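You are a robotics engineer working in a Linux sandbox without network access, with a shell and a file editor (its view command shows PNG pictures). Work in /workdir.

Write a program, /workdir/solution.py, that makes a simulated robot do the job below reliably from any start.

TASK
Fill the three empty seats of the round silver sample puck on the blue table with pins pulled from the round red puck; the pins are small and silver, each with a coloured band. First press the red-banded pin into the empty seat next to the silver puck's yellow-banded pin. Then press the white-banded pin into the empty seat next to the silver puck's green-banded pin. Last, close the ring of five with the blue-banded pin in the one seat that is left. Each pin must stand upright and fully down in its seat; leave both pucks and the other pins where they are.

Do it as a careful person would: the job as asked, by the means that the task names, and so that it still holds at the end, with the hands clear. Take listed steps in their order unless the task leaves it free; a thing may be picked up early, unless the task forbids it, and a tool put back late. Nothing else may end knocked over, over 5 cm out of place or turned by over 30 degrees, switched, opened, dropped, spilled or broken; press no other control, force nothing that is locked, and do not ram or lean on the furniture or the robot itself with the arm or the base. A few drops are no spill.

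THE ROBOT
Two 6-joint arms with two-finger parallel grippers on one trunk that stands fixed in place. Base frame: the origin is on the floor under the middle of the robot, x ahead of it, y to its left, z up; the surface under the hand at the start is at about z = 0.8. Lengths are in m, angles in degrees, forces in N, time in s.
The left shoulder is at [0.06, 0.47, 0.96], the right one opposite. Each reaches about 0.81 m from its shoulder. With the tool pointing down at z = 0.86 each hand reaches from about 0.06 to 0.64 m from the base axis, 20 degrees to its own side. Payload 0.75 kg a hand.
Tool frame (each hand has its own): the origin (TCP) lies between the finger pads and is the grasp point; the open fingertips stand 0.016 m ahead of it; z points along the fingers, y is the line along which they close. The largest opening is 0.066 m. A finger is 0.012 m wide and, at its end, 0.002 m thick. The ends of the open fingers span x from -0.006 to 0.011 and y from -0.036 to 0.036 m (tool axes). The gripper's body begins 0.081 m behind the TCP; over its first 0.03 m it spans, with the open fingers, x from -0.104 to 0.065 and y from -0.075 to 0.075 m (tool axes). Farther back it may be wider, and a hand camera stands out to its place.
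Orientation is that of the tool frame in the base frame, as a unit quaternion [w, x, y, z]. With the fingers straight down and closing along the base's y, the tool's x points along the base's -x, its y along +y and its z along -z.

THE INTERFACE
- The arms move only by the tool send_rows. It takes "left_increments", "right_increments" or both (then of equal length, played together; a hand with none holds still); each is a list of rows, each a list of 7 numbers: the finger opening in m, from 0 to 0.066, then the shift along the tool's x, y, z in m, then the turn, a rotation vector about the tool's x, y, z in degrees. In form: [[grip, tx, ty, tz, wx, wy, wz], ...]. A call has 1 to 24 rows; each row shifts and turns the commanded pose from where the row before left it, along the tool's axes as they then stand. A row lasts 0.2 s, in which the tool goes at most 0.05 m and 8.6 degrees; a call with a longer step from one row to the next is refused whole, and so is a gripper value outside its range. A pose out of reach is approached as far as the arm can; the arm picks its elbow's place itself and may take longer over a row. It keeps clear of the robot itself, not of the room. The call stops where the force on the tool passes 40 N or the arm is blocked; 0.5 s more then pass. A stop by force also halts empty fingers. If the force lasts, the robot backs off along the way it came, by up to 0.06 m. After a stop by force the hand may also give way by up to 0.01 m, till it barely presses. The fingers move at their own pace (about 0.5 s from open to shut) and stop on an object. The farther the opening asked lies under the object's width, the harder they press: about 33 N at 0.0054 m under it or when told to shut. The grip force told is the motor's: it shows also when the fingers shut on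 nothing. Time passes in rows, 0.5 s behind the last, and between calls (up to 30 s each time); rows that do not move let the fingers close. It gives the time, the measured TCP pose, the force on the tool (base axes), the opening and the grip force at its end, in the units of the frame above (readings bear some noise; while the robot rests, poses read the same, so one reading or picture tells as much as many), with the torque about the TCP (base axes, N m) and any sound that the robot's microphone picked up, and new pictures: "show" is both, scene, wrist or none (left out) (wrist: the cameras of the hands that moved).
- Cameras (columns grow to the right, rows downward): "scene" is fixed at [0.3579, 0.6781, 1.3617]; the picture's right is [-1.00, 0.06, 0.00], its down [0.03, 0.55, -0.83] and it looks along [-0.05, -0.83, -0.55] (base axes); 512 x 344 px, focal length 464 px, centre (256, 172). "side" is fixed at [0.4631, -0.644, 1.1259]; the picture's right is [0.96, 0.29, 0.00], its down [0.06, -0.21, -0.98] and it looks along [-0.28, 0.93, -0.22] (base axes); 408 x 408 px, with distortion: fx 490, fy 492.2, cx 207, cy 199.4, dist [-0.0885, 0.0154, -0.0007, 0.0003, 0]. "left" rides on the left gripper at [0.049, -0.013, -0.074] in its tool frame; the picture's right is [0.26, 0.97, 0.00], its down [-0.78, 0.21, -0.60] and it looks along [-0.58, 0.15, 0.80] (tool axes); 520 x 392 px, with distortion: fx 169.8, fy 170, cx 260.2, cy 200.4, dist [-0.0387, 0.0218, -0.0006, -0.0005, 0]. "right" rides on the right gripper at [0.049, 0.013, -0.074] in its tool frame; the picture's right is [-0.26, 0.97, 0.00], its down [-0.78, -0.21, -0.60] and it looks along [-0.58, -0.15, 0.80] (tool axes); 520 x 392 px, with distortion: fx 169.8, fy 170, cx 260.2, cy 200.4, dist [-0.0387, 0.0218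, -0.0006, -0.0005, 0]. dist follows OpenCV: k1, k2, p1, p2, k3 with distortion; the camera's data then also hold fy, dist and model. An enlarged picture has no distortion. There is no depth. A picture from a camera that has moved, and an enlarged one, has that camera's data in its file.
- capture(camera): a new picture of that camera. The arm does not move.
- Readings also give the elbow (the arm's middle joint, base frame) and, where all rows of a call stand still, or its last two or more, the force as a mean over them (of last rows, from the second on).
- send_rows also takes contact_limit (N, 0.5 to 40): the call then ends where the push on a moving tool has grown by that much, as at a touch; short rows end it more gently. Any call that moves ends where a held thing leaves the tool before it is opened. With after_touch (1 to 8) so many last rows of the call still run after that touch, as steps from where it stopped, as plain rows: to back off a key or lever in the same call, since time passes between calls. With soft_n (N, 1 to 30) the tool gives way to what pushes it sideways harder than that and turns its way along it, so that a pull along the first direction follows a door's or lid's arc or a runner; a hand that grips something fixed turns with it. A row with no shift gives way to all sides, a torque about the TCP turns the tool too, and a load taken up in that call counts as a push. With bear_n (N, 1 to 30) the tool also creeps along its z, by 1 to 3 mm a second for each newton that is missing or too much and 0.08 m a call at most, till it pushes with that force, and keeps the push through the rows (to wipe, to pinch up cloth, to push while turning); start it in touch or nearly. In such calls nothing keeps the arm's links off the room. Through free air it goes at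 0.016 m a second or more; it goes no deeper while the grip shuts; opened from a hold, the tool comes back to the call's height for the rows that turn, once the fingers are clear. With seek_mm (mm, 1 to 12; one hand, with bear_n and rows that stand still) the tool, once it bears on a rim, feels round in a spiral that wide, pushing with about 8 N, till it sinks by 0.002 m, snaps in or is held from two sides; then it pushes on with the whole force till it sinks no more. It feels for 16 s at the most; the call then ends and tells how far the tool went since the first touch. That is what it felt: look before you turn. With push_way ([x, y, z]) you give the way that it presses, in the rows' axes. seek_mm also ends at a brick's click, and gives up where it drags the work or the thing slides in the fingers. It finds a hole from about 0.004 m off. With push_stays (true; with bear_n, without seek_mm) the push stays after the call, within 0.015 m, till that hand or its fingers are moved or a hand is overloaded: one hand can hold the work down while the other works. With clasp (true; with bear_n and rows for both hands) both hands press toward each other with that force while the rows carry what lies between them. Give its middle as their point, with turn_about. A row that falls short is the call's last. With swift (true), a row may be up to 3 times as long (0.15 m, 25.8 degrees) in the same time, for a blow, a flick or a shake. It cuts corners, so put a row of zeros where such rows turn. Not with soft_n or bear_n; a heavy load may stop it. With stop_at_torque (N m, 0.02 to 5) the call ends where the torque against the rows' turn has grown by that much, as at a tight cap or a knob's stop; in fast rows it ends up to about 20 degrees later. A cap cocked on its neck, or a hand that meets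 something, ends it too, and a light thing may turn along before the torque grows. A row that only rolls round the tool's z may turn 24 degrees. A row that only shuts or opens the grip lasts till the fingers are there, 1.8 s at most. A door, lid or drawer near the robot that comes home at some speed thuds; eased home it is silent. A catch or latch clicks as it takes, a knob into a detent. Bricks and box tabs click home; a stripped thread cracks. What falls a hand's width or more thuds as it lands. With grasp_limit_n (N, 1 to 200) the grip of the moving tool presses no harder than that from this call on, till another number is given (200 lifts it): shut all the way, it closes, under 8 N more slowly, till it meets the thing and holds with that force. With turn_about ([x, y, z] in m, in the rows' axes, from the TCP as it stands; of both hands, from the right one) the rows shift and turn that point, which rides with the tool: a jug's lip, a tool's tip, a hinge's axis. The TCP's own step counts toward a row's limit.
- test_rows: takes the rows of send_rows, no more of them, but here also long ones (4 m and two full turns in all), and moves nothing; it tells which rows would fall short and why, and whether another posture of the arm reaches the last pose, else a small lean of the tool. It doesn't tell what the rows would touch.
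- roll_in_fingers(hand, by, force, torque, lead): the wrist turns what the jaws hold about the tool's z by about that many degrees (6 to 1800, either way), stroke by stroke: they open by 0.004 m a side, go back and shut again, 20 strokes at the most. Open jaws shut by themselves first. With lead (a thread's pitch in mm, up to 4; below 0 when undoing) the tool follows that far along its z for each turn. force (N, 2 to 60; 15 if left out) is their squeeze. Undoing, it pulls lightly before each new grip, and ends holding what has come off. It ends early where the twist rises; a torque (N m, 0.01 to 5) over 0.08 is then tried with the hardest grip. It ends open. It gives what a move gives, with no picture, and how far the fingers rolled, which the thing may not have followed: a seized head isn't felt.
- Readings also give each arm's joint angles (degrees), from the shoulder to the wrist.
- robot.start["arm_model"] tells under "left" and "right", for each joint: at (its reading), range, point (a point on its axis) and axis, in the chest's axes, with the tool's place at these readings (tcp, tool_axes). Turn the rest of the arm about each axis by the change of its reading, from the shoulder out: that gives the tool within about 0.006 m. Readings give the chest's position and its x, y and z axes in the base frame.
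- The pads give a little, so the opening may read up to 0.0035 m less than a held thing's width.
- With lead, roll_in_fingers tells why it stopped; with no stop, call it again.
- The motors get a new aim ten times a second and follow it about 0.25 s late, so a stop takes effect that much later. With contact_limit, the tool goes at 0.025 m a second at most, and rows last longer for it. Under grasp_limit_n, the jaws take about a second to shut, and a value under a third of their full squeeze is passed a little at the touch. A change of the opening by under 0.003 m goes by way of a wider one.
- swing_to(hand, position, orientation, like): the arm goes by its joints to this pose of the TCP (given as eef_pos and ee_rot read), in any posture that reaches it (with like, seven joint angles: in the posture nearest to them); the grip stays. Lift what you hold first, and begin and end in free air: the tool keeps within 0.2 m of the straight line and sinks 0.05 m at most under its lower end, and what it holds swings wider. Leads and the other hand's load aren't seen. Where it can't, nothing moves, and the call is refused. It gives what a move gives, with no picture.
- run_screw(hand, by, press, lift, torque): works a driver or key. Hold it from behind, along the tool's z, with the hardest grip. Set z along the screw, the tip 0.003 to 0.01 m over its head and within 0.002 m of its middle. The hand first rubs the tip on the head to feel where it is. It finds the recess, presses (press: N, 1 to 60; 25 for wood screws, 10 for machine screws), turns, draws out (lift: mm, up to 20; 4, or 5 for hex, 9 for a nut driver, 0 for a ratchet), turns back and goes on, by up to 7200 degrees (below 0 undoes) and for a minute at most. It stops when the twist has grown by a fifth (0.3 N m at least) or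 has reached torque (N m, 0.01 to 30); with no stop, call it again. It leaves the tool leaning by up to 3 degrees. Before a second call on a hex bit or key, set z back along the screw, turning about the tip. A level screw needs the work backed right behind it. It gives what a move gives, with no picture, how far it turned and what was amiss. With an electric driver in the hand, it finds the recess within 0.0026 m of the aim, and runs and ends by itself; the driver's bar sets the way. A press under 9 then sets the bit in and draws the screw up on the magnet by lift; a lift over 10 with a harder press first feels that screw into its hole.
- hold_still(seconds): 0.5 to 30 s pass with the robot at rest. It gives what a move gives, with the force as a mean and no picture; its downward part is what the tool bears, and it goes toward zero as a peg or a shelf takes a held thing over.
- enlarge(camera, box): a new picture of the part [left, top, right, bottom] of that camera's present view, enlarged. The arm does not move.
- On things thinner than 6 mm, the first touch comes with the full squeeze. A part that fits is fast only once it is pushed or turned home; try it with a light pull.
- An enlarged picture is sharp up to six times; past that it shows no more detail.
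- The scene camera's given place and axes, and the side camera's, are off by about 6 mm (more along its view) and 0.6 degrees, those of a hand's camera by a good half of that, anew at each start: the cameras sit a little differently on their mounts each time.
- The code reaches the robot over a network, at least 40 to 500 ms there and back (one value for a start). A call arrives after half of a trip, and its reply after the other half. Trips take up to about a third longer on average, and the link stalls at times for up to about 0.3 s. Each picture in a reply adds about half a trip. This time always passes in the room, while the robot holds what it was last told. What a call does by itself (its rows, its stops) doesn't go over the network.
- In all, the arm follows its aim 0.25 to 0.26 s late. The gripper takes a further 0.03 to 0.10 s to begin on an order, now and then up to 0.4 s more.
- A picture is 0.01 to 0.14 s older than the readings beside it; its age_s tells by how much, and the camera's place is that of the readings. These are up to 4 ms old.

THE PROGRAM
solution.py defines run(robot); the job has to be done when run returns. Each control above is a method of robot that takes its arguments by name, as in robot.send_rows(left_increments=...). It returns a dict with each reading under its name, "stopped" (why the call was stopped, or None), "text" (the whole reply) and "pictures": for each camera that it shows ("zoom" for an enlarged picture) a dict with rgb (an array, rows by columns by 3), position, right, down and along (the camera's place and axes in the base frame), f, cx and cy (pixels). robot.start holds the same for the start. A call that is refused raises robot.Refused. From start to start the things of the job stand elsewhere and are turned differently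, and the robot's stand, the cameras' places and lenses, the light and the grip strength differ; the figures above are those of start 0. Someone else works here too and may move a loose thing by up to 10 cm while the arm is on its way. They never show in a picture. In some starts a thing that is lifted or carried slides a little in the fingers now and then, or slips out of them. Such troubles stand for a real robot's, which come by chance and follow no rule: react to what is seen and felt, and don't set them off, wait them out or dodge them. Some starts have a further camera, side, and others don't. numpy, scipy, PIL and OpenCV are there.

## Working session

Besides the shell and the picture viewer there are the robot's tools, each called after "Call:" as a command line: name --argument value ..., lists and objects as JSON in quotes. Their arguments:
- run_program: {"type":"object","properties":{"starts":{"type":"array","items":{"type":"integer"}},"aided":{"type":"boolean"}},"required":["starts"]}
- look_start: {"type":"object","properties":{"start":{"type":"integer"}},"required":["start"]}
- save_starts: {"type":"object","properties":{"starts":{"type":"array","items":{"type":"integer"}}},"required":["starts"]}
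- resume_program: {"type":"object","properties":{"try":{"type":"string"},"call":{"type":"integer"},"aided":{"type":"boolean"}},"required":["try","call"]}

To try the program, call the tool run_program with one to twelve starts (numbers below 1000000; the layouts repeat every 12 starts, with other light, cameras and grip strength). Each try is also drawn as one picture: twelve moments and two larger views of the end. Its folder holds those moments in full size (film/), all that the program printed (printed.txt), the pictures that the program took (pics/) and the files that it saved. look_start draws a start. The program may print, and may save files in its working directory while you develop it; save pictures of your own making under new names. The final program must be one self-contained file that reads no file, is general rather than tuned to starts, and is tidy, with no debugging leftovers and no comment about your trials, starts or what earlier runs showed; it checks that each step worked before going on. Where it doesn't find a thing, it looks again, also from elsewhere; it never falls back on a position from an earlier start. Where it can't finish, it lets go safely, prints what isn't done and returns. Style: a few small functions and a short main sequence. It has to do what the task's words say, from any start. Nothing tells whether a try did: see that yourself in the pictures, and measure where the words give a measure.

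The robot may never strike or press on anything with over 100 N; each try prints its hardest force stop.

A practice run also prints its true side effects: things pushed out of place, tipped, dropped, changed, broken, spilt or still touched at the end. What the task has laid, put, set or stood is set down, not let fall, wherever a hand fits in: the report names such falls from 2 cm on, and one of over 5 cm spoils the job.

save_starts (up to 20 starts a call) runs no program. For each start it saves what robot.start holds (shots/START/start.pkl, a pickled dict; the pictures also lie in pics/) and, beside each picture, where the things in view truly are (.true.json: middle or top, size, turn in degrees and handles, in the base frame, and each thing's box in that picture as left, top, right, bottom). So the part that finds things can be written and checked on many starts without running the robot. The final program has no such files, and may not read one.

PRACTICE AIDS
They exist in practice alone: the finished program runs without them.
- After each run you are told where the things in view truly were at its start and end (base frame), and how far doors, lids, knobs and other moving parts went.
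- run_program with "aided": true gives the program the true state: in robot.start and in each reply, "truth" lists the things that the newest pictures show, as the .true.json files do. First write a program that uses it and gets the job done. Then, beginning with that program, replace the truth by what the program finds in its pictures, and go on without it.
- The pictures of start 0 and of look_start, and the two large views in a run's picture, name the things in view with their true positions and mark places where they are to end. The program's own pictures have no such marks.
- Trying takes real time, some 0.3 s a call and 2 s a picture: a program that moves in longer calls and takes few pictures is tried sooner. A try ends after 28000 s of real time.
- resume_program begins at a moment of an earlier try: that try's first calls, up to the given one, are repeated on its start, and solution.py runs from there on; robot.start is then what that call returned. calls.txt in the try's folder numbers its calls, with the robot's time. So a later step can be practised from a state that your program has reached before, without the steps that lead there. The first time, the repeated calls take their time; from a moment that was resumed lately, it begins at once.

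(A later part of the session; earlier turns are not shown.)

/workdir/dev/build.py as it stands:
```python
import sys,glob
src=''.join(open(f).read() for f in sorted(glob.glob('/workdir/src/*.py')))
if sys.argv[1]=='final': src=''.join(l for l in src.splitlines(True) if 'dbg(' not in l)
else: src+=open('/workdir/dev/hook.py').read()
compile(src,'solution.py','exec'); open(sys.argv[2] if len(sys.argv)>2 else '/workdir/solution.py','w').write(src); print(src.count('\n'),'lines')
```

```bash
cd /workdir; cat src/f_hand.py src/g_plan.py src/h_job.py; cat dev/drop.py dev/hook.py
```

```text
# ---------------------------------------------------------------- the hand and its camera

OPEN = 0.016


class Hand(Arm):
    """An arm with its camera. In tool axes, `tips` is where the fingers end, `pin` the held pin as the camera
    makes it out, and `foot` where a pin's foot is or will be, with the axes in which it is to stand upright."""

    def __init__(self, robot, name):
        super().__init__(robot, name)
        self.lens = View(robot.start["pictures"][name])
        self.mount = np.linalg.inv(self.pose) @ self.lens.pose
        self.tips, self.tips_seen = shifted(2.5, 0, 16), False
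        self.foot = self.pinch(20)
        self.pin = self.holding = None

    def pinch(self, tilt):
        """Where a pin's foot stands when the fingers' lower corners have it at this tilt."""
        ahead = 0.55 / np.tan(np.radians(tilt))
        return self.tips @ shifted(6, 0, 0.4) @ np.linalg.inv(leaning(tilt)) @ shifted(ahead, 0, -RING_HEIGHT)

    def send(self, poses):
        done = super().send(poses)
        if self.holding and self.gap < 0.006:
            self.holding = None
            self.set_grip(OPEN)
            raise Lost("the pin is not in the fingers")
        return done

    def zoom(self, points, margin):
        self.lens.pose = self.pose @ self.mount
        uv, full = self.lens.project(points), self.lens.size
        low, high = uv.min(0), uv.max(0)
        size = full * np.clip(((high - low) / full).max() * margin, 1 / 6, 1)
        corner = np.clip((low + high - size) / 2, 0, full - size)
        box = np.r_[np.ceil(corner), np.floor(corner + size)].astype(int).tolist()
        view = View(self.robot.enlarge(camera=self.name, box=box)["pictures"]["zoom"])
        view.pose = self.lens.pose
        return view

    def hidden(self, view):
        """A mask of what the fingers and the held pin cover."""
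        y = self.gap / MM / 2
        finger = np.array([[s * (5.5 + slope * d), y - 0.7 + out * (3.3 + 0.5 * d), -d]
                           for s in (1, -1) for d in (-0.5, 45) for out, slope in ((0, 0.35), (1, 0.2))]) * MM
        solids = [carry(self.pose @ self.tips, finger * [1, s, 1]) for s in (1, -1)]
        if self.holding:
            solids.append(carry(self.pose @ self.pin, circles([(6.4, 0), (5.6, 7)])[:, :3]))
        mask = np.zeros(view.rgb.shape[:2], np.float32)
        for points in solids:
            cv2.fillConvexPoly(mask, cv2.convexHull(view.project(points).astype(np.int32)), 1)
        return mask

    def see_tips(self):
        """Measure where the fingers' ends lie for this camera."""
        self.set_grip(0.05)
        edges, tips = finger_edges(self.gap), self.pose @ self.tips
        view = self.zoom(carry(tips, edges[:, :3]), 1.3)
        tips, quality = fit(view, tips, lambda _: edges, spread(3, 0.3), **WIDE_SEARCH)
        dbg('  tips %.2f' % quality, mmdeg(between(self.tips, np.linalg.inv(self.pose) @ tips)))
        if quality > 0.6:
            self.tips, self.tips_seen = np.linalg.inv(self.pose) @ tips, True
        self.set_grip(OPEN)

    def see_pin(self, view=None, margin=0.09):
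        """Measure how the held pin sits in the fingers. It counts as slid only where that fits better by a margin."""
        before = self.pose @ self.pin
        view = view or self.zoom(carry(before, 8 * MM * UP)[None], 1)
        pin, quality = refine(view, before, pin_edges(view, before), before, spread(0.15, 1))
        shift = pin[:3, 3] - before[:3, 3]
        shift -= self.ray() * (self.ray() @ shift)
        doubt = turned_spread(before, [1.3, 0.3, 1.3], [1.5, 7, 0.1])
        for width, effort in ((1, dict(count=2400)), (2.2, WIDE_SEARCH)):
            slid, better = fit(view, before, lambda pose: pin_edges(view, pose), width * doubt, **effort)
            if better > quality + margin:
                pin, quality, shift = slid, better, slid[:3, 3] - before[:3, 3]
            if quality > 0.36:
                break
        dbg('    pin q %.2f %.2f' % (quality, better), 'SLID' if quality == better and margin > 0 else '', mmdeg(between(np.eye(4), np.linalg.inv(before) @ pin))[:5], 'corner at', carry(np.linalg.inv(pin) @ self.pose @ self.tips, np.array([6, 0, 0.4]) * MM) / MM, 'lean %.1f' % lean(np.linalg.inv(self.pose @ self.foot) @ pin), 'gap', self.gap)
        if quality < 0.22:
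            raise Lost("the held pin is not made out")
        self.pin = np.linalg.inv(self.pose) @ pin
        self.foot[:3, 3] += shift @ self.pose[:3, :3]

    def ray(self):
        return unit(self.pose[:3, :3] @ (self.foot[:3, 3] - self.mount[:3, 3]))

    def anchor(self, too_high):
        """Depth is what the camera tells worst. Set it right by a height, in mm, that is known from touch."""
        deeper = np.clip(-0.75 * too_high / self.ray()[2], -1.2, 1.2)
        dbg('    anchor %.2f' % deeper)
        self.foot[:3, 3] += deeper * MM * self.ray() @ self.pose[:3, :3]

    def track(self, thing, far=False):
        """Measure the thing and the held pin anew; from close by, in one picture."""
        points = carry(thing.pose, thing.EXTENT)
        close = self.holding and not far
        if close:
            points = np.vstack([points, carry(self.pose @ self.pin, np.outer([0, 20 * MM], UP))])
        view = self.zoom(points, 1.15 if far else 1.08)
        if self.holding:
            self.see_pin(view if close else None)
        if not far and thing.fit(view, thing.pose, spread(1.5, 0.8), self.hidden(view)):
            return view
        if not thing.fit(view, thing.pose, spread(4, 2.5), self.hidden(view), **WIDE_SEARCH):
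            raise Lost(f"the {thing.name} is not where it was")
        return view

    def offset(self, spot):
        """Where the foot is from this spot, in mm."""
        return (np.linalg.inv(spot) @ self.pose @ self.foot)[:3, 3] / MM

    def shift_foot(self, spot, to):
        self.nudge(self.foot[:3, 3], spot[:3, :3] @ (to - self.offset(spot)) * MM)

    def bring_foot(self, pose, pace=0.02):
        self.move(pose @ np.linalg.inv(self.foot), pace)

    def grasp(self, colour, pin):
        self.pin = np.linalg.inv(self.pose) @ pin
        self.foot[:3, 3] = self.pin[:3, 3]
        self.holding = colour
        self.set_grip(0.0)
        self.see_pin(margin=-1)

    def release(self, spot):
        self.relax()
        self.holding = None
        self.set_grip(OPEN)
        self.shift_foot(spot, 26 * UP)

    def rise(self, height):
        """Lift the foot to at least this height in mm over the pucks."""
        short = PUCK_TOP + height * MM - (self.pose @ self.foot)[2, 3]
        if short > 8 * MM:
            self.nudge(self.foot[:3, 3], short * UP)

    def withdraw(self):
        self.rise(40)
        self.bring_foot(self.pose @ self.foot @ shifted(x=-90, z=70))

    def retire(self):
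        if (self.pose @ self.foot)[2, 3] < PUCK_TOP + 0.1:
            self.withdraw()
        self.park(PARKED)


# ---------------------------------------------------------------- choosing how to hold the hand

TILTS = np.arange(15, 46, 3)
SWINGS = np.arange(-60, 61, 10)
NOTHING = np.zeros((0, 3))
OUT_OF_REACH = 1000


def strain(hand, spot, obstacles, foot):
    """How awkward it is to bring the foot onto this spot at the best heading, and that heading."""
    out = bearing(spot[:3, 3] - hand.shoulder)
    goals = spot @ turned(out + SWINGS - bearing(spot[:3, 0])) @ np.linalg.inv(foot)
    q = hand.inverse(goals, np.tile(np.radians([-out, 35, 80, 0, 50, 0]), (len(goals), 1)))
    short = np.linalg.norm(between(hand.forward(q)[0], goals), axis=1) > MM
    room = np.array([finger_clearance(carry(np.linalg.inv(goal @ hand.tips), obstacles), OPEN).min(initial=9)
                     for goal in goals])
    elbow, wrist = np.degrees(q[:, 2]), np.degrees(q[:, 4])
    cost = (np.maximum(3.5 - room, 0) ** 2 + (np.maximum(55 - elbow, 0) / 6) ** 2
            + (np.maximum(30 - wrist, 0) / 8) ** 2 + (SWINGS / 30) ** 2 + OUT_OF_REACH * short)
    best = cost.argmin()
    strain.last = room[best], elbow[best], wrist[best], SWINGS[best]  # dbg(
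    return cost[best], out + SWINGS[best]


def best_tilt(hand, *visits):
    """The tilt that suits all these spots, each given with the obstacles around it."""
    costs = [sum(strain(hand, *visit, hand.pinch(tilt))[0] for visit in visits) + ((tilt - 24) / 15) ** 2
             for tilt in TILTS]
    return TILTS[np.argmin(costs)]


def facing(hand, spot, obstacles):
    """The spot, turned to the heading at which the hand comes to it best."""
    cost, heading = strain(hand, spot, obstacles, hand.foot)
    dbg('  facing cost %.1f' % cost, 'clr %.1f el %.0f w %.0f sw %d' % strain.last)
    if cost >= OUT_OF_REACH:
        raise Trouble(f"the {hand.name} arm does not reach far enough")
    return spot @ turned(heading - bearing(spot[:3, 0]))


def reach(hand, puck):
    return np.linalg.norm((puck.pose[:3, 3] - hand.shoulder)[:2])


def free_place(hands, pucks, seen):
    """A place on the table, near its middle, where neither a pin nor a hand that holds it is over a puck."""
    x = min(puck.pose[0, 3] for puck in pucks) - 0.01
    for y in sorted(np.arange(-0.5, 0.5, 0.01), key=abs):
        place = np.array([x, y, seen.pose[2, 3] - (PUCK_TOP - TABLE)])
        under = np.array([place + back * unit(hand.shoulder - place) for hand in hands for back in (0, 0.1)])
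        if all(np.linalg.norm((under - puck.pose[:3, 3])[:, :2], axis=1).min() > 0.08 for puck in pucks):
            return frame(seen.pose[:3, :3], place)


# ---------------------------------------------------------------- looking

def spot(robot, puck, cameras):
    """Find the puck's rough place in the first of these cameras that shows it."""
    return any(puck.spot(View(robot.capture(camera=name)["pictures"][name]))
               for name in cameras if name in robot.start["pictures"])


def locate(robot, hands, puck):
    """Where no camera shows the puck, take the arms out of the view, then let their cameras look over the table."""
    for lookout in (PARKED, (0.40, 0.25, 1.02), (0.42, 0.13, 1.0), None):
        if spot(robot, puck, ["scene", "side", "left", "right"]):
            dbg('  spot', puck.name, puck.pose[:3, 3] * 1e3)
            return
        for hand in hands if lookout else []:
            hand.park(lookout)
    raise Trouble(f"the {puck.name} is not found")


def hover(hand, pose, aside=0):
    """Bring the fingers well over this pose and all pins, coming in from above; short of it on a stretched arm."""
    out = pose[:3, 3] - hand.shoulder
    short = np.clip((np.linalg.norm(out[:2]) - 0.62) / MM / 3, 0, 27)
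    height = 48 + max(PUCK_TOP - pose[2, 3], 0) / MM
    above = pose @ turned(bearing(out) - bearing(pose[:3, 0])) @ shifted(-short, aside, height)
    if not hand.holding:
        hand.foot = hand.pinch(best_tilt(hand, (above, NOTHING)))
    goal = facing(hand, above, NOTHING)
    if (hand.pose @ hand.foot)[2, 3] > goal[2, 3] + 0.08:
        hand.bring_foot(goal @ shifted(x=-60, z=70), 0.03)
    hand.rise(42)
    hand.bring_foot(goal, 0.015)


def survey(hand, puck, as_expected):
    """Read the puck's pins from close by; again from elsewhere while it is not found or not as expected."""
    cameras, reads = ["scene", "side", hand.name], 0
    for aside in (0, 30, -30, 0, 30):
        hover(hand, puck.pose, aside)
        if not hand.tips_seen:
            hand.see_tips()
        view = hand.zoom(carry(puck.pose, RIM[:, :3]), 1.7)
        if puck.find(view, hand.hidden(view)) and hand.tips_seen:
            puck.read_pins(hand.track(puck, far=True))
            dbg('  survey', puck.name, puck.bands, 'rim %.1f' % max([0] + [flange_height(p) for p in puck.pins if p is not None]), puck.pose[:3, 3] * 1e3, 'lean %.1f' % lean(puck.pose), 'ok' if as_expected() else 'UNEXPECTED')
            reads += 1
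            if as_expected() or reads == 3:
                return
        else:
            dbg('  NOT FOUND', puck.name)
            hand.withdraw()
            spot(hand.robot, puck, cameras)
            cameras = cameras[-1:] + cameras[:-1]
    raise Trouble(f"the {puck.name} is not made out")


def find_stray(hand, colour, first, red, silver):
    """Look for the pin at a first place on the table, then all along its way from puck to puck."""
    ends = np.array([[*puck.pose[:2, 3], first[2, 3]] for puck in (red, silver)])
    for pose in [first] + [frame(first[:3, :3], [1 - t, t] @ ends) for t in (0.5, 0.8, 0.2, 1, 0)]:
        with suppress(Trouble):
            hover(hand, pose)
            stray, view = Stray(colour, pose, (red, silver)), hand.zoom(carry(pose, RIM[:, :3]), 2.2)
            if stray.find(view, hand.hidden(view)):
                dbg('  stray', colour, stray.pose[:3, 3] * 1e3)
                hover(hand, stray.pose)
                hand.track(stray, far=True)
                return stray
    raise Trouble(f"the {colour}-banded pin is not found standing")


# ---------------------------------------------------------------- taking and setting a pin

def approach(hand, thing, k, height):
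    """Bring the foot to this height over seat k. Gives the seat, turned as the hand is, in the thing's axes."""
    place = np.linalg.inv(thing.pose) @ facing(hand, thing.seat(k), thing.obstacles(k))
    for level in (height + 12, height, height, height):
        hand.bring_foot(thing.pose @ place @ shifted(z=level), 0.008)
        hand.track(thing, far=True)
        off = np.linalg.inv(thing.pose @ place) @ hand.pose @ hand.foot
        dbg('  coarse', mmdeg(between(np.eye(4), off)))
        if level == height and lean(off) < 1.2 and np.linalg.norm(off[:2, 3]) < 4 * MM:
            break
    return place


def lower(hand, thing, place, aim_height, tolerance):
    """Line the foot up in the air, then dip it on the shoulder's arc, which is to cross the place's axis at
    aim_height. It never steers in touch, so the puck is not dragged. Gives where the foot came to rest."""
    dipped, height = False, None
    for tries in range(20):
        spot = thing.pose @ place
        at = hand.offset(spot)
        arc = spot[:3, :3].T @ hand.rates(hand.q, hand.foot[:3, 3])[:3, 1]
        miss = np.linalg.norm(at - aim_height * UP - arc / arc[2] * (at[2] - aim_height))
        dbg('  lower at', at, 'miss %.2f' % miss, 'dipped' if dipped else '')
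        if dipped and (at[2] < aim_height + 0.7 or at[2] > height - 0.4):
            return at
        dipped, height = tries and miss < tolerance + 0.02 * tries and at[2] < 8.5, at[2]
        if dipped:
            hand.dip(hand.foot[:3, 3], (height + thing.OVERSHOOT) * MM)
        else:
            hand.shift_foot(spot, aim_height * UP + arc / arc[2] * (10 - aim_height if height > 14 else 3.5))
        hand.track(thing)
    raise Lost("the hand does not settle")


def pick(hand, thing, colour, goal):
    """Take this pin, with the hand at a tilt that also suits the goal, a spot with the obstacles round it."""
    k = thing.bands.index(colour)
    tilt = best_tilt(hand, (thing.seat(k), thing.obstacles(k)), goal)
    dbg('==', colour, hand.name, 'tilt', tilt, 'from', thing.name)
    hand.foot = hand.pinch(tilt)
    place = approach(hand, thing, k, 22)
    place[:2, 3] = thing.pins[k][:2, 3]
    if not any((np.abs(lower(hand, thing, place, 0, 1.0)) < [1.3, 1.7, 1.3]).all() for _ in range(6)):
        raise Lost("the fingers do not get down beside the pin")
    hand.grasp(colour, thing.pose @ place)
    if isinstance(thing, Puck) and thing.holds(k, colour):
        hand.anchor(hand.offset(thing.pose @ place)[2])
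    hand.shift_foot(thing.pose @ place, 26 * UP)
    hand.see_pin()


def insert(hand, puck, k):
    """Press the held pin into seat k, and let go once its whole foot is seen to be down inside the ring."""
    place = approach(hand, puck, k, 24)
    for _ in range(6):
        if lower(hand, puck, place, 2.2, 0.7)[2] < RING_HEIGHT:
            hand.dip(hand.foot[:3, 3], 6 * MM)
            hand.track(puck)
        height = flange_height(np.linalg.inv(puck.pose) @ hand.pose @ frame(hand.pin[:3, :3], hand.foot[:3, 3]))
        dbg('  pressed', hand.offset(puck.pose @ place), 'rim %.2f' % height)
        if height < 2:
            hand.release(puck.pose @ place)
            return
        if height < RING_HEIGHT + 1.8:
            hand.anchor(height - RING_HEIGHT)
    raise Lost("the pin does not go into its seat")


def set_down(hand, place):
    """Stand the held pin on the table: lower it till it sinks no more."""
    hover(hand, place)
    place = facing(hand, place, NOTHING)
    hand.bring_foot(place @ shifted(z=16), 0.008)
    for _ in range(8):
        height = hand.offset(place)[2]
        hand.dip(hand.foot[:3, 3], 8 * MM)
        dbg('  set down', height, hand.offset(place))
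        if hand.offset(place)[2] > height - 1.5:
            break
    hand.release(frame(place[:3, :3], (hand.pose @ hand.foot)[:3, 3]))


# ---------------------------------------------------------------- the job

ORDER = ("red", "white", "blue")
LONGEST_REACH = 0.735


class Job:
    def __init__(self, robot):
        self.robot = robot
        self.hands = [Hand(robot, name) for name in ("left", "right")]
        self.pucks = self.red, self.silver = Puck("red"), Puck("silver")
        self.hand = self.helper = None

    def prepare(self):
        """Find the pucks and choose the arm. Only where neither reaches both does the other help."""
        for puck in self.pucks:
            locate(self.robot, self.hands, puck)
        self.hand, other = sorted(self.hands, key=lambda hand: max(reach(hand, puck) for puck in self.pucks))
        if max(reach(self.hand, puck) for puck in self.pucks) > LONGEST_REACH:
            self.hand, other = sorted(self.hands, key=lambda hand: reach(hand, self.silver) - reach(hand, self.red))
            self.helper = other
        other.park(PARKED)

    def seats(self):
        """Each colour's seat: red goes beside yellow, white beside green, and blue between them."""
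        bands = self.silver.bands
        for k in range(5):
            for way in (1, -1):
                if (bands[k], bands[(k - way) % 5]) == ("yellow", "green"):
                    return {colour: (k + n * way) % 5 for n, colour in enumerate(("red", "blue", "white"), 1)}
        return {}

    def seated(self):
        return {colour for colour, k in self.seats().items() if self.silver.holds(k, colour)}

    def check(self, placed):
        """Look which pins stand upright and fully down in their seats; more than once if it is not these."""
        survey(self.hand, self.silver,
               lambda: self.seats() and self.seated() == placed == {*self.silver.bands} & {*ORDER})
        if not self.seats():
            raise Trouble("the silver puck's yellow and green pins are not seen side by side")
        return self.seated()

    def in_red_puck(self, hand, colour):
        survey(hand, self.red, lambda: any(self.red.holds(k, colour) for k in range(5)))
        return colour in self.red.bands

    def free_place(self, hand):
        return free_place(self.hands, self.pucks, self.red if hand is self.helper else self.silver)

    def hand_over(self, colour):
        """The helper stands the pin on the table, where the working hand reaches it."""
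        self.hand.retire()
        for _ in range(4):
            with suppress(Lost):
                if not self.helper.holding and self.in_red_puck(self.helper, colour):
                    pick(self.helper, self.red, colour, (self.free_place(self.helper), NOTHING))
                if self.helper.holding:
                    set_down(self.helper, self.free_place(self.helper))
                break
        self.helper.retire()

    def source(self, colour):
        """What the pin is to be taken from: the red puck, unless it sits badly in the silver one or stands free."""
        if colour in self.silver.bands:
            return self.silver
        if self.helper:
            self.hand_over(colour)
        elif self.in_red_puck(self.hand, colour):
            return self.red
        return find_stray(self.hand, colour, self.free_place(self.hand), *self.pucks)

    def fill(self):
        """Work on the first pin that is not seated, till a look shows all three."""
        placed = set()
        for _ in range(16):
            try:
                placed = self.check(placed)
                colour = self.hand.holding or next((colour for colour in ORDER if colour not in placed), None)
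                if not colour:
                    return
                k = self.seats()[colour]
                if self.hand.holding:
                    insert(self.hand, self.silver, k)
                    placed.add(colour)
                else:
                    pick(self.hand, self.source(colour), colour, (self.silver.seat(k), self.silver.obstacles(k)))
            except Lost as why:
                dbg('Lost', why)
                print(f"Looking again: {why}.")
        raise Trouble("too many tries failed")

    def finish(self):
        """Leave the hands empty and clear."""
        for hand in filter(None, (self.helper, self.hand)):
            with suppress(Trouble, Lost, self.robot.Refused):
                if hand.holding:
                    set_down(hand, self.free_place(hand))
            with suppress(Trouble, Lost, self.robot.Refused):
                hand.retire()


def run(robot):
    job = Job(robot)
    try:
        job.prepare()
        job.fill()
    except (Trouble, robot.Refused) as why:
        dbg('Trouble', why)
        print(f"Not done, as {why}. Pins not seen seated: {', '.join(c for c in ORDER if c not in job.seated())}.")
    job.finish()


# ---- dev only: let the held pin go once, somewhere on its way
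import hashlib
_get = Spy.__getattr__
def _dropping(s, n):
    f = _get(s, n)
    if n != 'send_rows': return f
    def g(**kw):
        st = s.__dict__.setdefault('_st', dict(rng=np.random.default_rng(int(hashlib.md5(str(s.start['right_eef_pos']).encode()).hexdigest()[:6], 16)), n=0, carries=0))
        key = [k for k in kw if k.endswith('increments')][0]; rows = kw[key]
        if rows[0][0] > 0: st['n'] = 0
        else:
            st['n'] += 1
            if st['n'] == 1: st['carries'] += 1; st['at'] = st['rng'].choice(DROP_AT) if st['carries'] in DROP_CARRIES else -1
            if st['n'] == st['at']:
                k = int(st['rng'].uniform(0.15, 1) * (len(rows) - 3)); dbg('DROP call', st['n'], 'row', k, 'of', len(rows))
                rows = [[0.014 if i >= k else 0.0] + r[1:] for i, r in enumerate(rows)]
                r = f(**{**kw, key: rows})
                r = f(**{key: [[0.0] * 7] * 5}, show='scene')
                dbg('DROPPED', [(t['name'][:5], t['centre'], t['tilt']) for t in r['truth'] if t['name'].endswith('sample pin') and t['name'].split()[0] in ORDER])
                return r
        return f(**kw)
    return g
Spy.__getattr__ = _dropping


import builtins, pickle, time, traceback
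np.set_printoptions(precision=2, suppress=True, linewidth=220)
_F = open('out.txt', 'w'); LOG = []
def dbg(*a): builtins.print('%3d' % (len(LOG) - 1), *a, file=_F, flush=True)
def mmdeg(s): return np.r_[s[:3] * 1e3, np.degrees(s[3:])]
class Spy:
    def __init__(s, robot): s._r = robot; s.start = robot.start; s.Refused = robot.Refused; LOG.append(('start', {}, robot.start))
    def __getattr__(s, n):
        def f(**kw):
            r = getattr(s._r, n)(**kw); LOG.append((n, kw, r))
            if r.get('stopped') or 'sound' in r['text'] or 'heard' in r['text']: dbg('   !!', n, r.get('stopped'), [l for l in r['text'].split('\n') if not l.startswith(('left_', 'right_', 'chest', 'truth'))])
            return r
        return f
_run = run
def run(robot):
    try: _run(Spy(robot))
    except Exception: dbg(traceback.format_exc()); print('EXC', traceback.format_exc().splitlines()[-1])
    finally: pickle.dump(LOG, open('log.pkl', 'wb'))
```

```bash
cd /workdir; python3 dev/build.py dev; cat dev/drop.py >> solution.py; echo "DROP_AT = [4]; DROP_CARRIES = (1, 3, 5)" >> solution.py; cat dev/show.sh; cat dev/judge.py; ls
```

```text
1077 lines
#!/bin/bash
# show.sh run [pattern]
grep -E "${2:-==|lower at|pressed|survey|!!|facing|Trouble|Lost|spot|tips|anchor|SLID|NOT|stray|DROP|set down|cand|band }" runs/$1/out.txt | cut -c1-${3:-130}
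import pickle,sys,glob,re,numpy as np
for run in sorted(sum((glob.glob('/workdir/runs/'+a+'*') for a in sys.argv[1:]),[]),key=lambda r:(r.split('/')[-1][:3],int(re.search(r'start(\d+)',r)[1]))):
    try: L=pickle.load(open(run+'/log.pkl','rb')); txt=open(run+'/out.txt').read()
    except Exception as e: print(run,e); continue
    T=[r['truth'] for _,_,r in L if r.get('truth')]; v='?'
    if T:
        first={}; last={}
        for t in T:
            for x in t:
                if 'puck' in x['name'] or x['name'].split()[0] in('red','white','blue'):
                    if not x['name'].startswith('seat'): first.setdefault(x['name'],x); last[x['name']]=x
        S=[t for t in T if sum(x['name'].startswith('seat') for x in t)==3][-1]; S=[np.array(x['top']) for x in S if x['name'].startswith('seat')]
        ok=[]
        for c,s in zip(('red','white','blue'),S):
            p=last[c+' sample pin']; ok.append(np.linalg.norm((p['centre']-s)[:2])<.003 and abs(p['centre'][2]-.831)<.0006 and p['tilt']<3)
        v='OK  ' if all(ok) else 'FAIL'+str(ok)
        v+=' drift '+' '.join('%.0fmm/%.0f'%(np.linalg.norm(np.array(last[n]['centre'])-first[n]['centre'])*1e3,abs((last[n]['yaw']-first[n]['yaw']+180)%360-180)) for n in ('red sample puck','silver sample puck'))
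    n=lambda s:len(re.findall(s,txt))
    print(run.split('/')[-1],v,'calls',len(L),'picks',n('== '),'press',n('pressed'),'stray',n(' stray '),'anch',n('anchor'),'slid',n('SLID'),'unexp',n('UNEXP'),'notfound',n('NOT FOUND'),'stops',n('!!'),'| minq pin %s puck %s'%(min(re.findall(r'pin q (\S+)',txt),default=0),min(re.findall(r'fit \w+ puck q (\S+)',txt),default=0)),*re.findall(r'(?:Lost|Trouble|Error).*',txt))
data
dev
pics
runs
shots
solution.py
src
start0
tr.py
```

Call:
run_program --starts '[48]' --aided true

```text
start 48: the program ran to its end; ended at 916 s after 340 calls; force stops 2, the hardest at 40 N; side effects: none; picture: runs/022_start48/film.png
truly, at the start (base frame, m): red sample pin middle [0.37, -0.071, 0.831], turned -90.0 degrees; seat of the silver sample puck top [0.456, 0.213, 0.822], turned -90.0 degrees; white sample pin middle [0.35, -0.056, 0.831], turned -90.0 degrees; seat of the silver sample puck top [0.424, 0.19, 0.822], turned -90.0 degrees; blue sample pin middle [0.39, -0.056, 0.831], turned -90.0 degrees; seat of the silver sample puck top [0.432, 0.213, 0.822], turned -90.0 degrees; yellow sample pin middle [0.358, -0.033, 0.831], turned -90.0 degrees; green sample pin middle [0.382, -0.033, 0.831], turned -90.0 degrees; red sample puck middle [0.37, -0.05, 0.812], turned -90.0 degrees; green sample pin middle [0.444, 0.175, 0.831], turned -90.0 degrees; yellow sample pin middle [0.464, 0.19, 0.831], turned -90.0 degrees; silver sample puck middle [0.444, 0.196, 0.812], turned -90.0 degrees; tool head middle [0.655, -0.204, 0.825], turned 147.0 degrees
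truly, at the end (base frame, m): red sample pin middle [0.454, 0.213, 0.831], turned -92.0 degrees; seat of the silver sample puck top [0.454, 0.214, 0.822], turned -90.0 degrees; white sample pin middle [0.423, 0.19, 0.831], turned -65.0 degrees; seat of the silver sample puck top [0.422, 0.19, 0.822], turned -90.0 degrees; blue sample pin middle [0.43, 0.213, 0.831], turned -64.0 degrees; seat of the silver sample puck top [0.429, 0.214, 0.822], turned -90.0 degrees; silver sample puck middle [0.442, 0.197, 0.812], turned -90.0 degrees; green sample pin middle [0.442, 0.176, 0.831], turned -90.0 degrees; yellow sample pin middle [0.462, 0.19, 0.831], turned -90.0 degrees; x-ray lamp middle [0.614, -0.5, 0.885], turned -90.0 degrees; right shutter lamp middle [0.599, -0.576, 0.885], turned -90.0 degrees; left shutter lamp middle [0.652, -0.423, 0.885], turned -90.0 degrees
truly, parts that move: cream cable tag turns from -70 (shut) to 70 (open) degrees: -0 at the start, -0 to -0 on the way, -0 at the end; yellow cable tag turns from -70 (shut) to 70 (open) degrees: 0 at the start, 0 to 0 on the way, 0 at the end; x-ray start button slides from 0 (shut) to 3 (open) mm: -0 at the start, -0 to -0 on the way, -0 at the end; table top drawer slides from 0 (shut) to 340 (open) mm: 0 at the start, 0 to 0 on the way, 0 at the end; x-ray off button slides from 0 (shut) to 3 (open) mm: -0 at the start, -0 to -0 on the way, -0 at the end; left shutter button slides from 0 (shut) to 3 (open) mm: -0 at the start, -0 to -0 on the way, -0 at the end; right shutter button slides from 0 (shut) to 3 (open) mm: -0 at the start, -0 to -0 on the way, -0 at the end; scan button slides from 0 (shut) to 3 (open) mm: -0 at the start, -0 to -0 on the way, -0 at the end
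Looking again: the pin is not in the fingers.
Looking again: the red-banded pin is not where it was.
Looking again: the pin is not in the fingers.
Looking again: the pin is not in the fingers.
Looking again: the pin is not in the fingers.
```

```bash
cd /workdir; dev/show.sh 022_start48 "==|pressed|survey|!!|Trouble|Lost|anchor|NOT|stray|DROP|cand|band |fit red-|fit white-|fit blue-" 170 | head -150
```

```text
 10   survey silver puck ['yellow', None, None, None, 'green'] rim 0.1 [439.27 199.61 818.53] lean 2.0 ok
 13   survey red puck ['blue', 'green', 'yellow', 'white', 'red'] rim 0.1 [368.93 -43.29 819.14] lean 2.3 ok
 13 == red left tilt 21 from red puck
 33     anchor 0.34
 36 DROP call 4 row 17 of 23
 38 DROPPED [('red s', [0.429, 0.15, 0.809], 1), ('white', [0.35, -0.056, 0.831], 0), ('blue ', [0.39, -0.056, 0.831], 0)]
 39 Lost the pin is not in the fingers
 42   survey silver puck ['yellow', None, None, None, 'green'] rim 0.1 [440.07 200.02 818.84] lean 2.1 ok
 45   survey red puck ['blue', 'green', 'yellow', 'white', None] rim 0.1 [369.12 -43.08 819.51] lean 2.3 UNEXPECTED
 48   survey red puck ['blue', 'green', 'yellow', 'white', None] rim 0.1 [367.85 -42.53 817.85] lean 2.1 UNEXPECTED
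 51   survey red puck ['blue', 'green', 'yellow', 'white', None] rim 0.1 [369.59 -44.23 821.79] lean 2.2 UNEXPECTED
 53     candidate [317.45  76.64 795.27] 0.13
 53     fit red-banded pin q 0.26 [-3.84 -0.68 -0.77 -0.32 -1.53 -0.23]
 53     candidate [315.8   44.06 794.23] 0.12
 53     fit red-banded pin q -0.05 [-7.54 -0.37 -0.6   0.12 -1.6  -0.02]
 53     candidate [330.79 120.29 796.9 ] 0.12
 53     fit red-banded pin q 0.18 [-1.28  2.43 -1.63 -4.2   2.56 -0.09]
 53     candidate [419.98 147.76 799.52] 0.08
 53     fit red-banded pin q 0.60 [ 6.33  5.44  4.62  0.09 -1.63 -0.06]
 53     band [110.08  32.83  31.93] [ 0.82 -0.13 -1.3  -1.29 -0.52]
 53   stray red [426.31 153.2  804.14]
 55     fit red-banded pin q 0.56 [-0.24  1.8  -5.33 -3.21 -3.41 -0.05]
 55 == red left tilt 15 from red-banded pin
 57     fit red-banded pin q 0.38 [ 3.02  1.75 -1.03 -8.19 -1.42 -0.85]
 59     fit red-banded pin q 0.17 [-3.41  0.77  2.74  2.98  4.48 -0.42]
 59 Lost the red-banded pin is not where it was
 63   survey silver puck ['yellow', None, None, None, 'green'] rim 0.1 [439.88 200.03 818.95] lean 2.2 ok
 66   survey red puck ['blue', 'green', 'yellow', 'white', None] rim 0.1 [368.97 -42.97 819.27] lean 2.3 UNEXPECTED
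 69   survey red puck ['blue', 'green', 'yellow', 'white', None] rim 0.1 [368.1  -42.63 817.94] lean 2.2 UNEXPECTED
 72   survey red puck ['blue', 'green', 'yellow', 'white', None] rim 0.1 [369.32 -42.86 820.24] lean 2.4 UNEXPECTED
 74     candidate [429.88 154.02 799.77] 0.34
 74     fit red-banded pin q 0.57 [-0.44 -0.31  0.26 -0.78 -1.23 -0.06]
 74     band [123.52  37.92  36.95] [ 0.81 -0.13 -1.28 -1.27 -0.5 ]
 74   stray red [429.44 153.71 800.03]
 76     fit red-banded pin q 0.58 [-4.11  1.77 -0.83 -0.39  0.55  0.01]
 76 == red left tilt 15 from red-banded pin
 78     fit red-banded pin q 0.52 [ 3.85  2.97  0.41 -5.39  0.89 -0.13]
 80     fit red-banded pin q 0.40 [-2.07 -1.48 -2.38  3.82  0.63 -0.01]
 82     fit red-banded pin q 0.58 [1.43 0.51 0.45 1.31 0.09 0.02]
 84     fit red-banded pin q 0.49 [-1.02 -0.22  0.04  0.07 -0.19  0.  ]
 86     fit red-banded pin q 0.42 [ 0.2  -0.56  0.09  0.04 -0.11  0.  ]
 87    !! send_rows stopped in row 2 (left hand): the force on the tool passed its limit at 40 N (the readings are from after the stop); the commanded pose is now the mea
 88 Lost the pin is not in the fingers
 93   survey silver puck ['yellow', None, None, None, 'green'] rim 0.1 [439.82 198.94 818.73] lean 1.8 ok
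 96   survey red puck ['blue', 'green', 'yellow', 'white', None] rim 3.3 [368.82 -42.4  818.96] lean 2.3 UNEXPECTED
 99   survey red puck ['blue', 'green', 'yellow', 'white', None] rim 3.3 [367.74 -42.23 817.42] lean 2.1 UNEXPECTED
102   survey red puck ['blue', 'green', 'yellow', 'white', None] rim 0.1 [369.63 -44.06 822.58] lean 2.3 UNEXPECTED
104     candidate [426.85 149.16 799.3 ] 0.17
104     fit red-banded pin q 0.61 [ 0.02  1.46  1.    0.95 -0.85 -0.01]
104     band [117.66  34.89  33.55] [ 0.84 -0.12 -1.32 -1.31 -0.53]
104   stray red [426.87 150.61 800.29]
106     fit red-banded pin q 0.53 [-3.1   1.64 -1.3  -2.67 -3.5  -0.38]
106 == red left tilt 15 from red-banded pin
108     fit red-banded pin q 0.43 [ 0.77  1.19 -0.47 -5.56  0.41 -0.56]
110     fit red-banded pin q 0.49 [-2.42 -1.16 -1.3   5.78  4.27  0.11]
112     fit red-banded pin q 0.61 [ 1.72  1.87  1.58  2.29  1.11 -0.01]
114     fit red-banded pin q 0.40 [ 0.8   0.26  0.33 -4.45 -1.76 -0.01]
116     fit red-banded pin q 0.45 [-0.54 -0.74  0.38  0.3   0.17  0.01]
118     fit red-banded pin q 0.43 [0.35 0.39 0.28 1.08 0.36 0.02]
120     fit red-banded pin q 0.48 [-0.16  0.09  0.18  0.73  0.16  0.01]
122     fit red-banded pin q 0.44 [-0.14 -0.08 -0.93  0.42  0.11  0.01]
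124     fit red-banded pin q 0.48 [-0.2  -0.63  0.31  0.23  0.02  0.  ]
126     fit red-banded pin q 0.51 [ 0.17  0.3  -0.33  0.3   0.13  0.01]
128     fit red-banded pin q 0.50 [ 0.13 -0.34 -0.38  0.18 -0.06 -0.  ]
130 Lost the pin is not in the fingers
135   survey silver puck ['yellow', None, None, None, 'green'] rim 0.1 [439.85 199.57 818.7 ] lean 2.0 ok
138   survey red puck ['blue', 'green', 'yellow', 'white', None] rim 0.1 [368.84 -42.41 819.  ] lean 2.3 UNEXPECTED
141   survey red puck ['blue', 'green', 'yellow', 'white', None] rim 0.1 [367.79 -41.96 816.98] lean 2.2 UNEXPECTED
144   survey red puck ['blue', 'green', 'yellow', 'white', None] rim 0.1 [369.65 -43.92 820.98] lean 2.3 UNEXPECTED
146     candidate [431.4  147.48 799.51] 0.30
146     fit red-banded pin q 0.54 [-0.41  0.57  0.58 -0.23 -1.22 -0.05]
146     band [119.07  36.    34.71] [ 0.83 -0.12 -1.3  -1.29 -0.52]
146   stray red [430.99 148.05 800.09]
148     fit red-banded pin q 0.52 [-4.17  0.7  -2.04 -2.72 -3.24 -0.2 ]
148 == red left tilt 21 from red-banded pin
150     fit red-banded pin q 0.61 [-0.14 -4.27  2.62  2.68  2.72  0.22]
152     fit red-banded pin q 0.61 [ 0.31 -0.08  0.79  0.95  0.16  0.07]
154     fit red-banded pin q 0.60 [-0.33 -0.63 -0.37 -0.14 -0.13 -0.01]
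156     fit red-banded pin q 0.61 [ 0.2  -0.18  0.05  0.2  -0.01  0.01]
158     fit red-banded pin q 0.54 [-0.21 -0.06 -0.28  0.11  0.08  0.01]
159    !! send_rows stopped in row 1 (left hand): the force on the tool passed its limit at 40 N (the readings are from after the stop); the commanded pose is now the mea
167   survey silver puck ['yellow', None, None, None, 'green'] rim 0.1 [441.17 199.79 820.19] lean 2.2 ok
185   pressed [-0.19 -0.    0.5 ] rim 0.66
192   survey silver puck ['yellow', 'red', None, None, 'green'] rim 0.1 [440.41 199.63 819.92] lean 2.2 ok
195   survey red puck ['blue', 'green', 'yellow', 'white', None] rim 0.1 [369.09 -42.4  818.75] lean 2.3 ok
195 == white left tilt 21 from red puck
207     anchor 0.83
210 DROP call 4 row 15 of 23
212 DROPPED [('red s', [0.456, 0.213, 0.831], 0), ('white', [0.416, 0.122, 0.809], 0), ('blue ', [0.391, -0.056, 0.831], 0)]
213 Lost the pin is not in the fingers
216   survey silver puck ['yellow', 'red', None, None, 'green'] rim 0.1 [440.51 200.02 819.65] lean 2.3 ok
219   survey red puck ['blue', 'green', 'yellow', None, None] rim 0.1 [369.91 -42.59 819.5 ] lean 2.4 UNEXPECTED
222   survey red puck ['blue', 'green', 'yellow', None, None] rim 0.1 [368.96 -42.12 818.13] lean 2.3 UNEXPECTED
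225   survey red puck ['blue', 'green', 'yellow', None, None] rim 0.1 [370.26 -43.77 821.94] lean 2.3 UNEXPECTED
227     candidate [416.23 125.11 799.71] 0.24
227     fit white-banded pin q 0.22 [-2.03  0.33 -0.22  0.56 -0.15  0.01]
227     candidate [317.18  42.53 794.79] 0.13
227     fit white-banded pin q 0.09 [-0.31  0.   -0.81 -0.44  0.42  0.07]
227     candidate [330.44 124.49 797.8 ] 0.12
227     fit white-banded pin q 0.15 [-1.67  0.43 -0.29 -0.91 -0.43 -0.33]
227     candidate [320.88  66.71 795.67] 0.10
227     fit white-banded pin q 0.19 [-6.25  5.92 -4.2  -0.98  1.51 -0.51]
227     candidate [310.84  74.2  795.7 ] 0.09
227     fit white-banded pin q 0.10 [ 0.44 -0.2  -0.3  -0.32  0.41  0.5 ]
229     candidate [416.47 127.26 799.52] 0.28
229     fit white-banded pin q 0.30 [-1.87 -0.9  -0.54  4.51 -2.7   0.06]
229     candidate [449.12  17.07 796.58] 0.10
229     fit white-banded pin q 0.00 [0. 0. 0. 0. 0. 0.]
229     candidate [457.95  48.31 797.82] 0.10
229     fit white-banded pin q 0.12 [-0.48 -0.15 -0.51  0.07 -0.99 -0.04]
229     candidate [440.43  59.81 797.81] 0.06
229     fit white-banded pin q 0.02 [ 2.87  5.03 -0.57 -2.49 -0.89 -0.09]
229     candidate [427.08   2.14 795.6 ] 0.06
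229     fit white-banded pin q 0.11 [3.58 0.39 1.5  0.01 0.41 0.01]
231     candidate [480.29 195.02 800.29] 0.27
231     fit white-banded pin q 0.32 [-1.66 -1.14  0.45 -1.2   1.18  0.02]
231     candidate [411.28 128.29 796.55] 0.25
231     fit white-banded pin q 0.31 [-0.34  0.37  2.    1.03  2.42  0.11]
231     candidate [425.23 166.6  798.13] 0.12
231     fit white-banded pin q 0.19 [ 1.74 14.65  1.18  0.12 -0.76 -0.02]
231     candidate [430.71 203.26 821.48] 0.12
231     fit white-banded pin q 0.22 [-11.09  -8.93  -4.4    1.31  -2.25  -0.05]
231     candidate [469.62 179.77 799.54] 0.11
231     fit white-banded pin q 0.42 [-11.22  -1.49  -5.66   0.72  -0.12   0.02]
231     band [54.77 98.64 67.02] [-0.56 -0.38  0.35 -0.41  0.  ]
233     candidate [398.83 -69.66 795.49] 0.30
233     fit white-banded pin q 0.34 [-0.49  1.79  0.41  1.16 -1.76 -0.03]
233     band [60.51 42.84 83.98] [-0.48 -0.62 -0.62  0.07 -0.04]
233     candidate [423.22 -65.8  796.15] 0.10
233     fit white-banded pin q 0.00 [0. 0. 0. 0. 0. 0.]
233     candidate [331.21  -2.87 796.21] 0.09
233     fit white-banded pin q 0.16 [-5.58  7.72 -2.61 -3.38 -0.63  0.02]
233     candidate [462.94  39.7  800.53] 0.09
233     fit white-banded pin q 0.10 [-0.74  5.64 -1.15 -0.47 -1.27 -0.06]
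233     candidate [368.43 -40.33 817.81] 0.08
233     fit white-banded pin q 0.18 [-2.65 -2.65 -0.09 -2.12  2.97  0.05]
235     candidate [472.27 186.73 797.91] 0.27
235     fit white-banded pin q 0.27 [ 0.53 -0.62  1.14 -0.74 -0.05  0.01]
235     candidate [452.79 168.31 796.86] 0.19
235     fit white-banded pin q 0.30 [-2.35  2.11 -0.37 -0.19 -0.35 -0.06]
235     candidate [471.16 215.22 798.83] 0.11
235     fit white-banded pin q 0.38 [-3.42 -1.51 -2.14 -0.33 -0.57 -0.02]
235     band [119.15  51.23  51.97] [ 0.55 -0.12 -0.91 -0.9  -0.24]
235     candidate [430.9  203.47 819.57] 0.10
235     fit white-banded pin q 0.25 [-13.15  -6.36  -0.12   0.9    0.1    0.02]
235     candidate [412.91 139.46 795.03] 0.10
235     fit white-banded pin q 0.44 [-4.69 -7.31  5.86  0.53  1.84  0.08]
235     band [111.5  106.94 110.06] [-0.   -0.03 -0.03 -0.03  0.37]
235   stray white [408.22 132.15 800.89]
237     fit white-banded pin q 0.56 [ 5.63 -4.68 -2.53 -0.69 -2.75  0.06]
```

```bash
cd /workdir; sed -n '/^ 76 ==/,/^ 88 Lost/p' runs/022_start48/out.txt | cut -c1-250; echo ......; sed -n '/^106 ==/,/^130 Lost/p' runs/022_start48/out.txt | grep -v dq | cut -c1-250; echo .....; sed -n '/^148 ==/,/^167 /p' runs/022_start48/out.txt | grep -v dq | cut -c1-250
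```

```text
 76 == red left tilt 15 from red-banded pin
 76   facing cost 4.5 clr 2.8 el 92 w 49 sw -60
 77       dq [ -4.83  10.48 -11.92  18.75  19.36 -75.19] miss [ 0.    0.07  0.11 -0.03 -0.25  0.1 ] sag [-0.18 -0.62  0.13  0.12 -0.41 -0.01] [0.07 1.   0.3  0.23 0.18 0.13] 0.49
 78     fit red-banded pin q 0.52 [ 3.85  2.97  0.41 -5.39  0.89 -0.13]
 78   coarse [ 6.68 -3.06 32.17 -0.06  5.48  0.1 ]
 79       dq [-3.18  0.2   3.04  7.97 -3.57 -8.89] miss [-0.16 -0.06  0.07  0.34 -0.12 -0.3 ] sag [-0.18 -0.65  0.08  0.13 -0.3  -0.05] [0.07 0.97 0.31 0.23 0.2  0.13] 0.48
 80     fit red-banded pin q 0.40 [-2.07 -1.48 -2.38  3.82  0.63 -0.01]
 80   coarse [-3.49  1.9  24.79  1.42 -3.91  0.11]
 81       dq [ 1.89  1.58 -3.04 -5.12  3.    5.64] miss [ 0.12 -0.26  0.59 -0.28 -0.41  0.23] sag [-0.12 -0.63  0.06 -0.01 -0.26  0.07] [0.06 0.99 0.31 0.21 0.19 0.12] 0.49
 82     fit red-banded pin q 0.58 [1.43 0.51 0.45 1.31 0.09 0.02]
 82   coarse [-0.58 -3.11 20.82  0.46 -1.03  0.04]
 82   lower at [-0.58 -3.11 20.82] miss 9.20 
 83       dq [ 0.    1.39  0.    0.15 -2.82  4.86] miss [-0.08  0.22 -0.06  0.2   0.12 -0.14] sag [-0.17 -0.53 -0.18  0.1  -0.09 -0.02] [0.05 1.08 0.35 0.2  0.23 0.11] 0.49
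 84     fit red-banded pin q 0.49 [-1.02 -0.22  0.04  0.07 -0.19  0.  ]
 84   lower at [0.53 3.17 8.41] miss 0.88 
 85       dq [0.   1.03 0.   0.   0.   0.  ] miss [ 0.1  -0.01 -0.09  0.08  0.    0.26] sag [-0.15 -0.58 -0.17  0.05 -0.12  0.02] [0.05 1.03 0.35 0.2  0.23 0.11] 0.49
 86     fit red-banded pin q 0.42 [ 0.2  -0.56  0.09  0.04 -0.11  0.  ]
 86   lower at [0.13 0.27 0.21] miss 0.23 dipped
 87    !! send_rows stopped in row 2 (left hand): the force on the tool passed its limit at 40 N (the readings are from after the stop); the commanded pose is now the measured one ['time: 252.2', "left joints allow a turn about the tool's z of: [100.
 88 Lost the pin is not in the fingers
......
106 == red left tilt 15 from red-banded pin
106   facing cost 1.9 clr 3.1 el 99 w 37 sw -40
108     fit red-banded pin q 0.43 [ 0.77  1.19 -0.47 -5.56  0.41 -0.56]
108   coarse [ 3.41 -4.43 33.8   1.03  5.35  0.08]
110     fit red-banded pin q 0.49 [-2.42 -1.16 -1.3   5.78  4.27  0.11]
110   coarse [-2.6  -0.64 22.53  3.01 -6.77 -0.21]
112     fit red-banded pin q 0.61 [ 1.72  1.87  1.58  2.29  1.11 -0.01]
112   coarse [ 0.41 -0.99 19.76  0.75 -2.49 -0.06]
114     fit red-banded pin q 0.40 [ 0.8   0.26  0.33 -4.45 -1.76 -0.01]
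114   coarse [ 3.24 -0.18 21.36 -1.11  4.43  0.17]
114   lower at [ 3.24 -0.18 21.36] miss 5.31 
116     fit red-banded pin q 0.45 [-0.54 -0.74  0.38  0.3   0.17  0.01]
116   lower at [0.95 3.01 7.09] miss 1.66 
118     fit red-banded pin q 0.43 [0.35 0.39 0.28 1.08 0.36 0.02]
118   lower at [1.87 0.1  4.52] miss 1.20 
120     fit red-banded pin q 0.48 [-0.16  0.09  0.18  0.73  0.16  0.01]
120   lower at [0.52 0.66 3.42] miss 0.34 
122     fit red-banded pin q 0.44 [-0.14 -0.08 -0.93  0.42  0.11  0.01]
122   lower at [-0.35 -0.95  2.16] miss 1.70 dipped
124     fit red-banded pin q 0.48 [-0.2  -0.63  0.31  0.23  0.02  0.  ]
124   lower at [0.75 1.8  3.  ] miss 1.10 
126     fit red-banded pin q 0.51 [ 0.17  0.3  -0.33  0.3   0.13  0.01]
126   lower at [0.44 0.02 3.48] miss 0.86 
128     fit red-banded pin q 0.50 [ 0.13 -0.34 -0.38  0.18 -0.06 -0.  ]
128   lower at [-0.61 -1.47  0.5 ] miss 1.74 dipped
130 Lost the pin is not in the fingers
.....
148 == red left tilt 21 from red-banded pin
148   facing cost 1.5 clr 2.8 el 104 w 30 sw 30
150     fit red-banded pin q 0.61 [-0.14 -4.27  2.62  2.68  2.72  0.22]
150   coarse [-2.71  4.24 32.76 -2.38 -3.3   0.2 ]
152     fit red-banded pin q 0.61 [ 0.31 -0.08  0.79  0.95  0.16  0.07]
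152   coarse [-0.64 -0.89 22.52 -1.02 -0.31  0.31]
152   lower at [-0.64 -0.89 22.52] miss 6.74 
154     fit red-banded pin q 0.60 [-0.33 -0.63 -0.37 -0.14 -0.13 -0.01]
154   lower at [ 1.91 -0.11 10.19] miss 1.58 
156     fit red-banded pin q 0.61 [ 0.2  -0.18  0.05  0.2  -0.01  0.01]
156   lower at [1.46 0.2  4.08] miss 0.80 
158     fit red-banded pin q 0.54 [-0.21 -0.06 -0.28  0.11  0.08  0.01]
158   lower at [ 0.48  0.03 -0.26] miss 0.56 dipped
159    !! send_rows stopped in row 1 (left hand): the force on the tool passed its limit at 40 N (the readings are from after the stop); the commanded pose is now the measured one ['time: 456.2', "left joints allow a turn about the tool's z of: [230.
160     pin q 0.56 0.56  [-1.5   0.12 -0.48  0.15  0.69] corner at [ 0.51 -0.11  3.23] lean 1.0 gap 0.0092
162     pin q 0.49 0.49  [ 0.03 -0.02 -0.   -0.36 -0.24] corner at [ 0.49 -0.11  3.23] lean 0.5 gap 0.0092
162   facing cost 0.0 clr 9.0 el 103 w 39 sw 0
165     colour silver puck 0.98 1.01
165     fit silver puck q 0.73 [ 0.71 -0.55 -0.18  0.76  1.35  0.04]
167     pin q 0.55 0.55  [-0.02 -0.   -0.04  0.28  0.22] corner at [ 0.5  -0.09  3.27] lean 0.9 gap 0.0092
```

```bash
cd /workdir; sed -n '/^235   stray/,$p' runs/022_start48/out.txt | grep -E "==|pressed|survey|!!|Trouble|Lost|anchor|NOT|stray|DROP|cand|band |fit red-|fit white-|fit blue-|lower at" | cut -c1-150; cat dev/lp.py
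```

```text
235   stray white [408.22 132.15 800.89]
237     fit white-banded pin q 0.56 [ 5.63 -4.68 -2.53 -0.69 -2.75  0.06]
237 == white left tilt 21 from white-banded pin
239     fit white-banded pin q 0.54 [-1.13 -1.84  0.51 -0.28 -0.37 -0.03]
241     fit white-banded pin q 0.60 [-0.65 -0.38  0.45  0.21  0.33  0.06]
241   lower at [-0.45  0.17 22.31] miss 6.90 
243     fit white-banded pin q 0.62 [-0.33 -0.67 -0.25 -0.15  0.03 -0.  ]
243   lower at [ 2.37 -0.15  9.67] miss 0.82 
245     fit white-banded pin q 0.56 [-0.07 -0.27 -0.21 -0.5   0.23 -0.01]
245   lower at [ 1.28 -0.45  3.36] miss 0.56 
247     fit white-banded pin q 0.52 [-0.17 -0.3   0.05  0.12 -0.09  0.  ]
247   lower at [ 0.57 -0.21 -0.07] miss 0.63 dipped
256   survey silver puck ['yellow', 'red', None, None, 'green'] rim 0.1 [439.89 200.81 819.13] lean 2.2 ok
262   lower at [ 0.26 -0.5  24.76] miss 5.42 
264   lower at [0.8  1.28 7.16] miss 1.27 
266   lower at [ 1.4  -0.84  6.22] miss 0.99 
268   lower at [0.19 0.4  5.15] miss 0.72 
270   lower at [0.63 0.65 3.64] miss 0.64 dipped
272   lower at [1.45 1.01 3.73] miss 1.40 dipped
272   pressed [1.45 1.01 3.73] rim 4.19
272     anchor 1.18
272   lower at [2.21 1.17 2.84] miss 2.34 
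274   lower at [ 1.77 -0.41  5.76] miss 0.91 
276   lower at [ 0.36 -0.23  5.54] miss 0.68 
278   lower at [0.91 0.32 1.54] miss 1.16 dipped
280   pressed [ 0.88 -0.   -0.4 ] rim -0.09
287   survey silver puck ['yellow', 'red', None, 'white', 'green'] rim 0.1 [438.83 200.1  819.08] lean 2.1 ok
290   survey red puck ['blue', 'green', 'yellow', None, None] rim 0.1 [370.22 -42.6  819.69] lean 2.3 ok
290 == blue left tilt 21 from red puck
294   lower at [-0.33  0.81 18.96] miss 4.05 
296   lower at [1.2  2.26 9.39] miss 2.06 
298   lower at [ 1.9  -0.34  4.76] miss 1.00 
300   lower at [ 1.65 -0.15  0.93] miss 1.46 dipped
302   lower at [-0.32  1.43  1.12] miss 1.50 
304   lower at [-0.6   0.26 -0.11] miss 0.64 
306   lower at [-0.58  0.31 -0.04] miss 0.65 dipped
308     anchor 0.35
315   survey silver puck ['yellow', 'red', None, 'white', 'green'] rim 0.2 [438.99 200.56 819.89] lean 2.2 ok
321   lower at [ 0.34 -0.34 26.57] miss 5.84 
323   lower at [2.29 0.93 9.37] miss 0.77 
325   lower at [1.78 0.41 3.73] miss 1.38 
327   lower at [-0.   -0.57  3.36] miss 0.70 
329   lower at [ 0.13 -0.13  0.08] miss 0.78 dipped
331   pressed [ 0.6  -0.14 -0.15] rim 0.11
338   survey silver puck ['yellow', 'red', 'blue', 'white', 'green'] rim 0.1 [437.9  201.36 818.92] lean 2.2 ok
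import pickle,sys
sys.path.insert(0,'/workdir/dev'); from mont import mont
import cv2,numpy as np
L=pickle.load(open(f'/workdir/runs/{sys.argv[1]}/log.pkl','rb')); ims=[]
for i in map(int,sys.argv[4:]):
    while not L[i][2].get("pictures"): i-=1
    im=np.ascontiguousarray(list(L[i][2]['pictures'].values())[0]['rgb']).copy(); cv2.putText(im,str(i),(5,22),0,0.7,(255,255,0),2); ims.append(im)
mont(ims,'/tmp/m.png',int(sys.argv[2]),float(sys.argv[3]))
```

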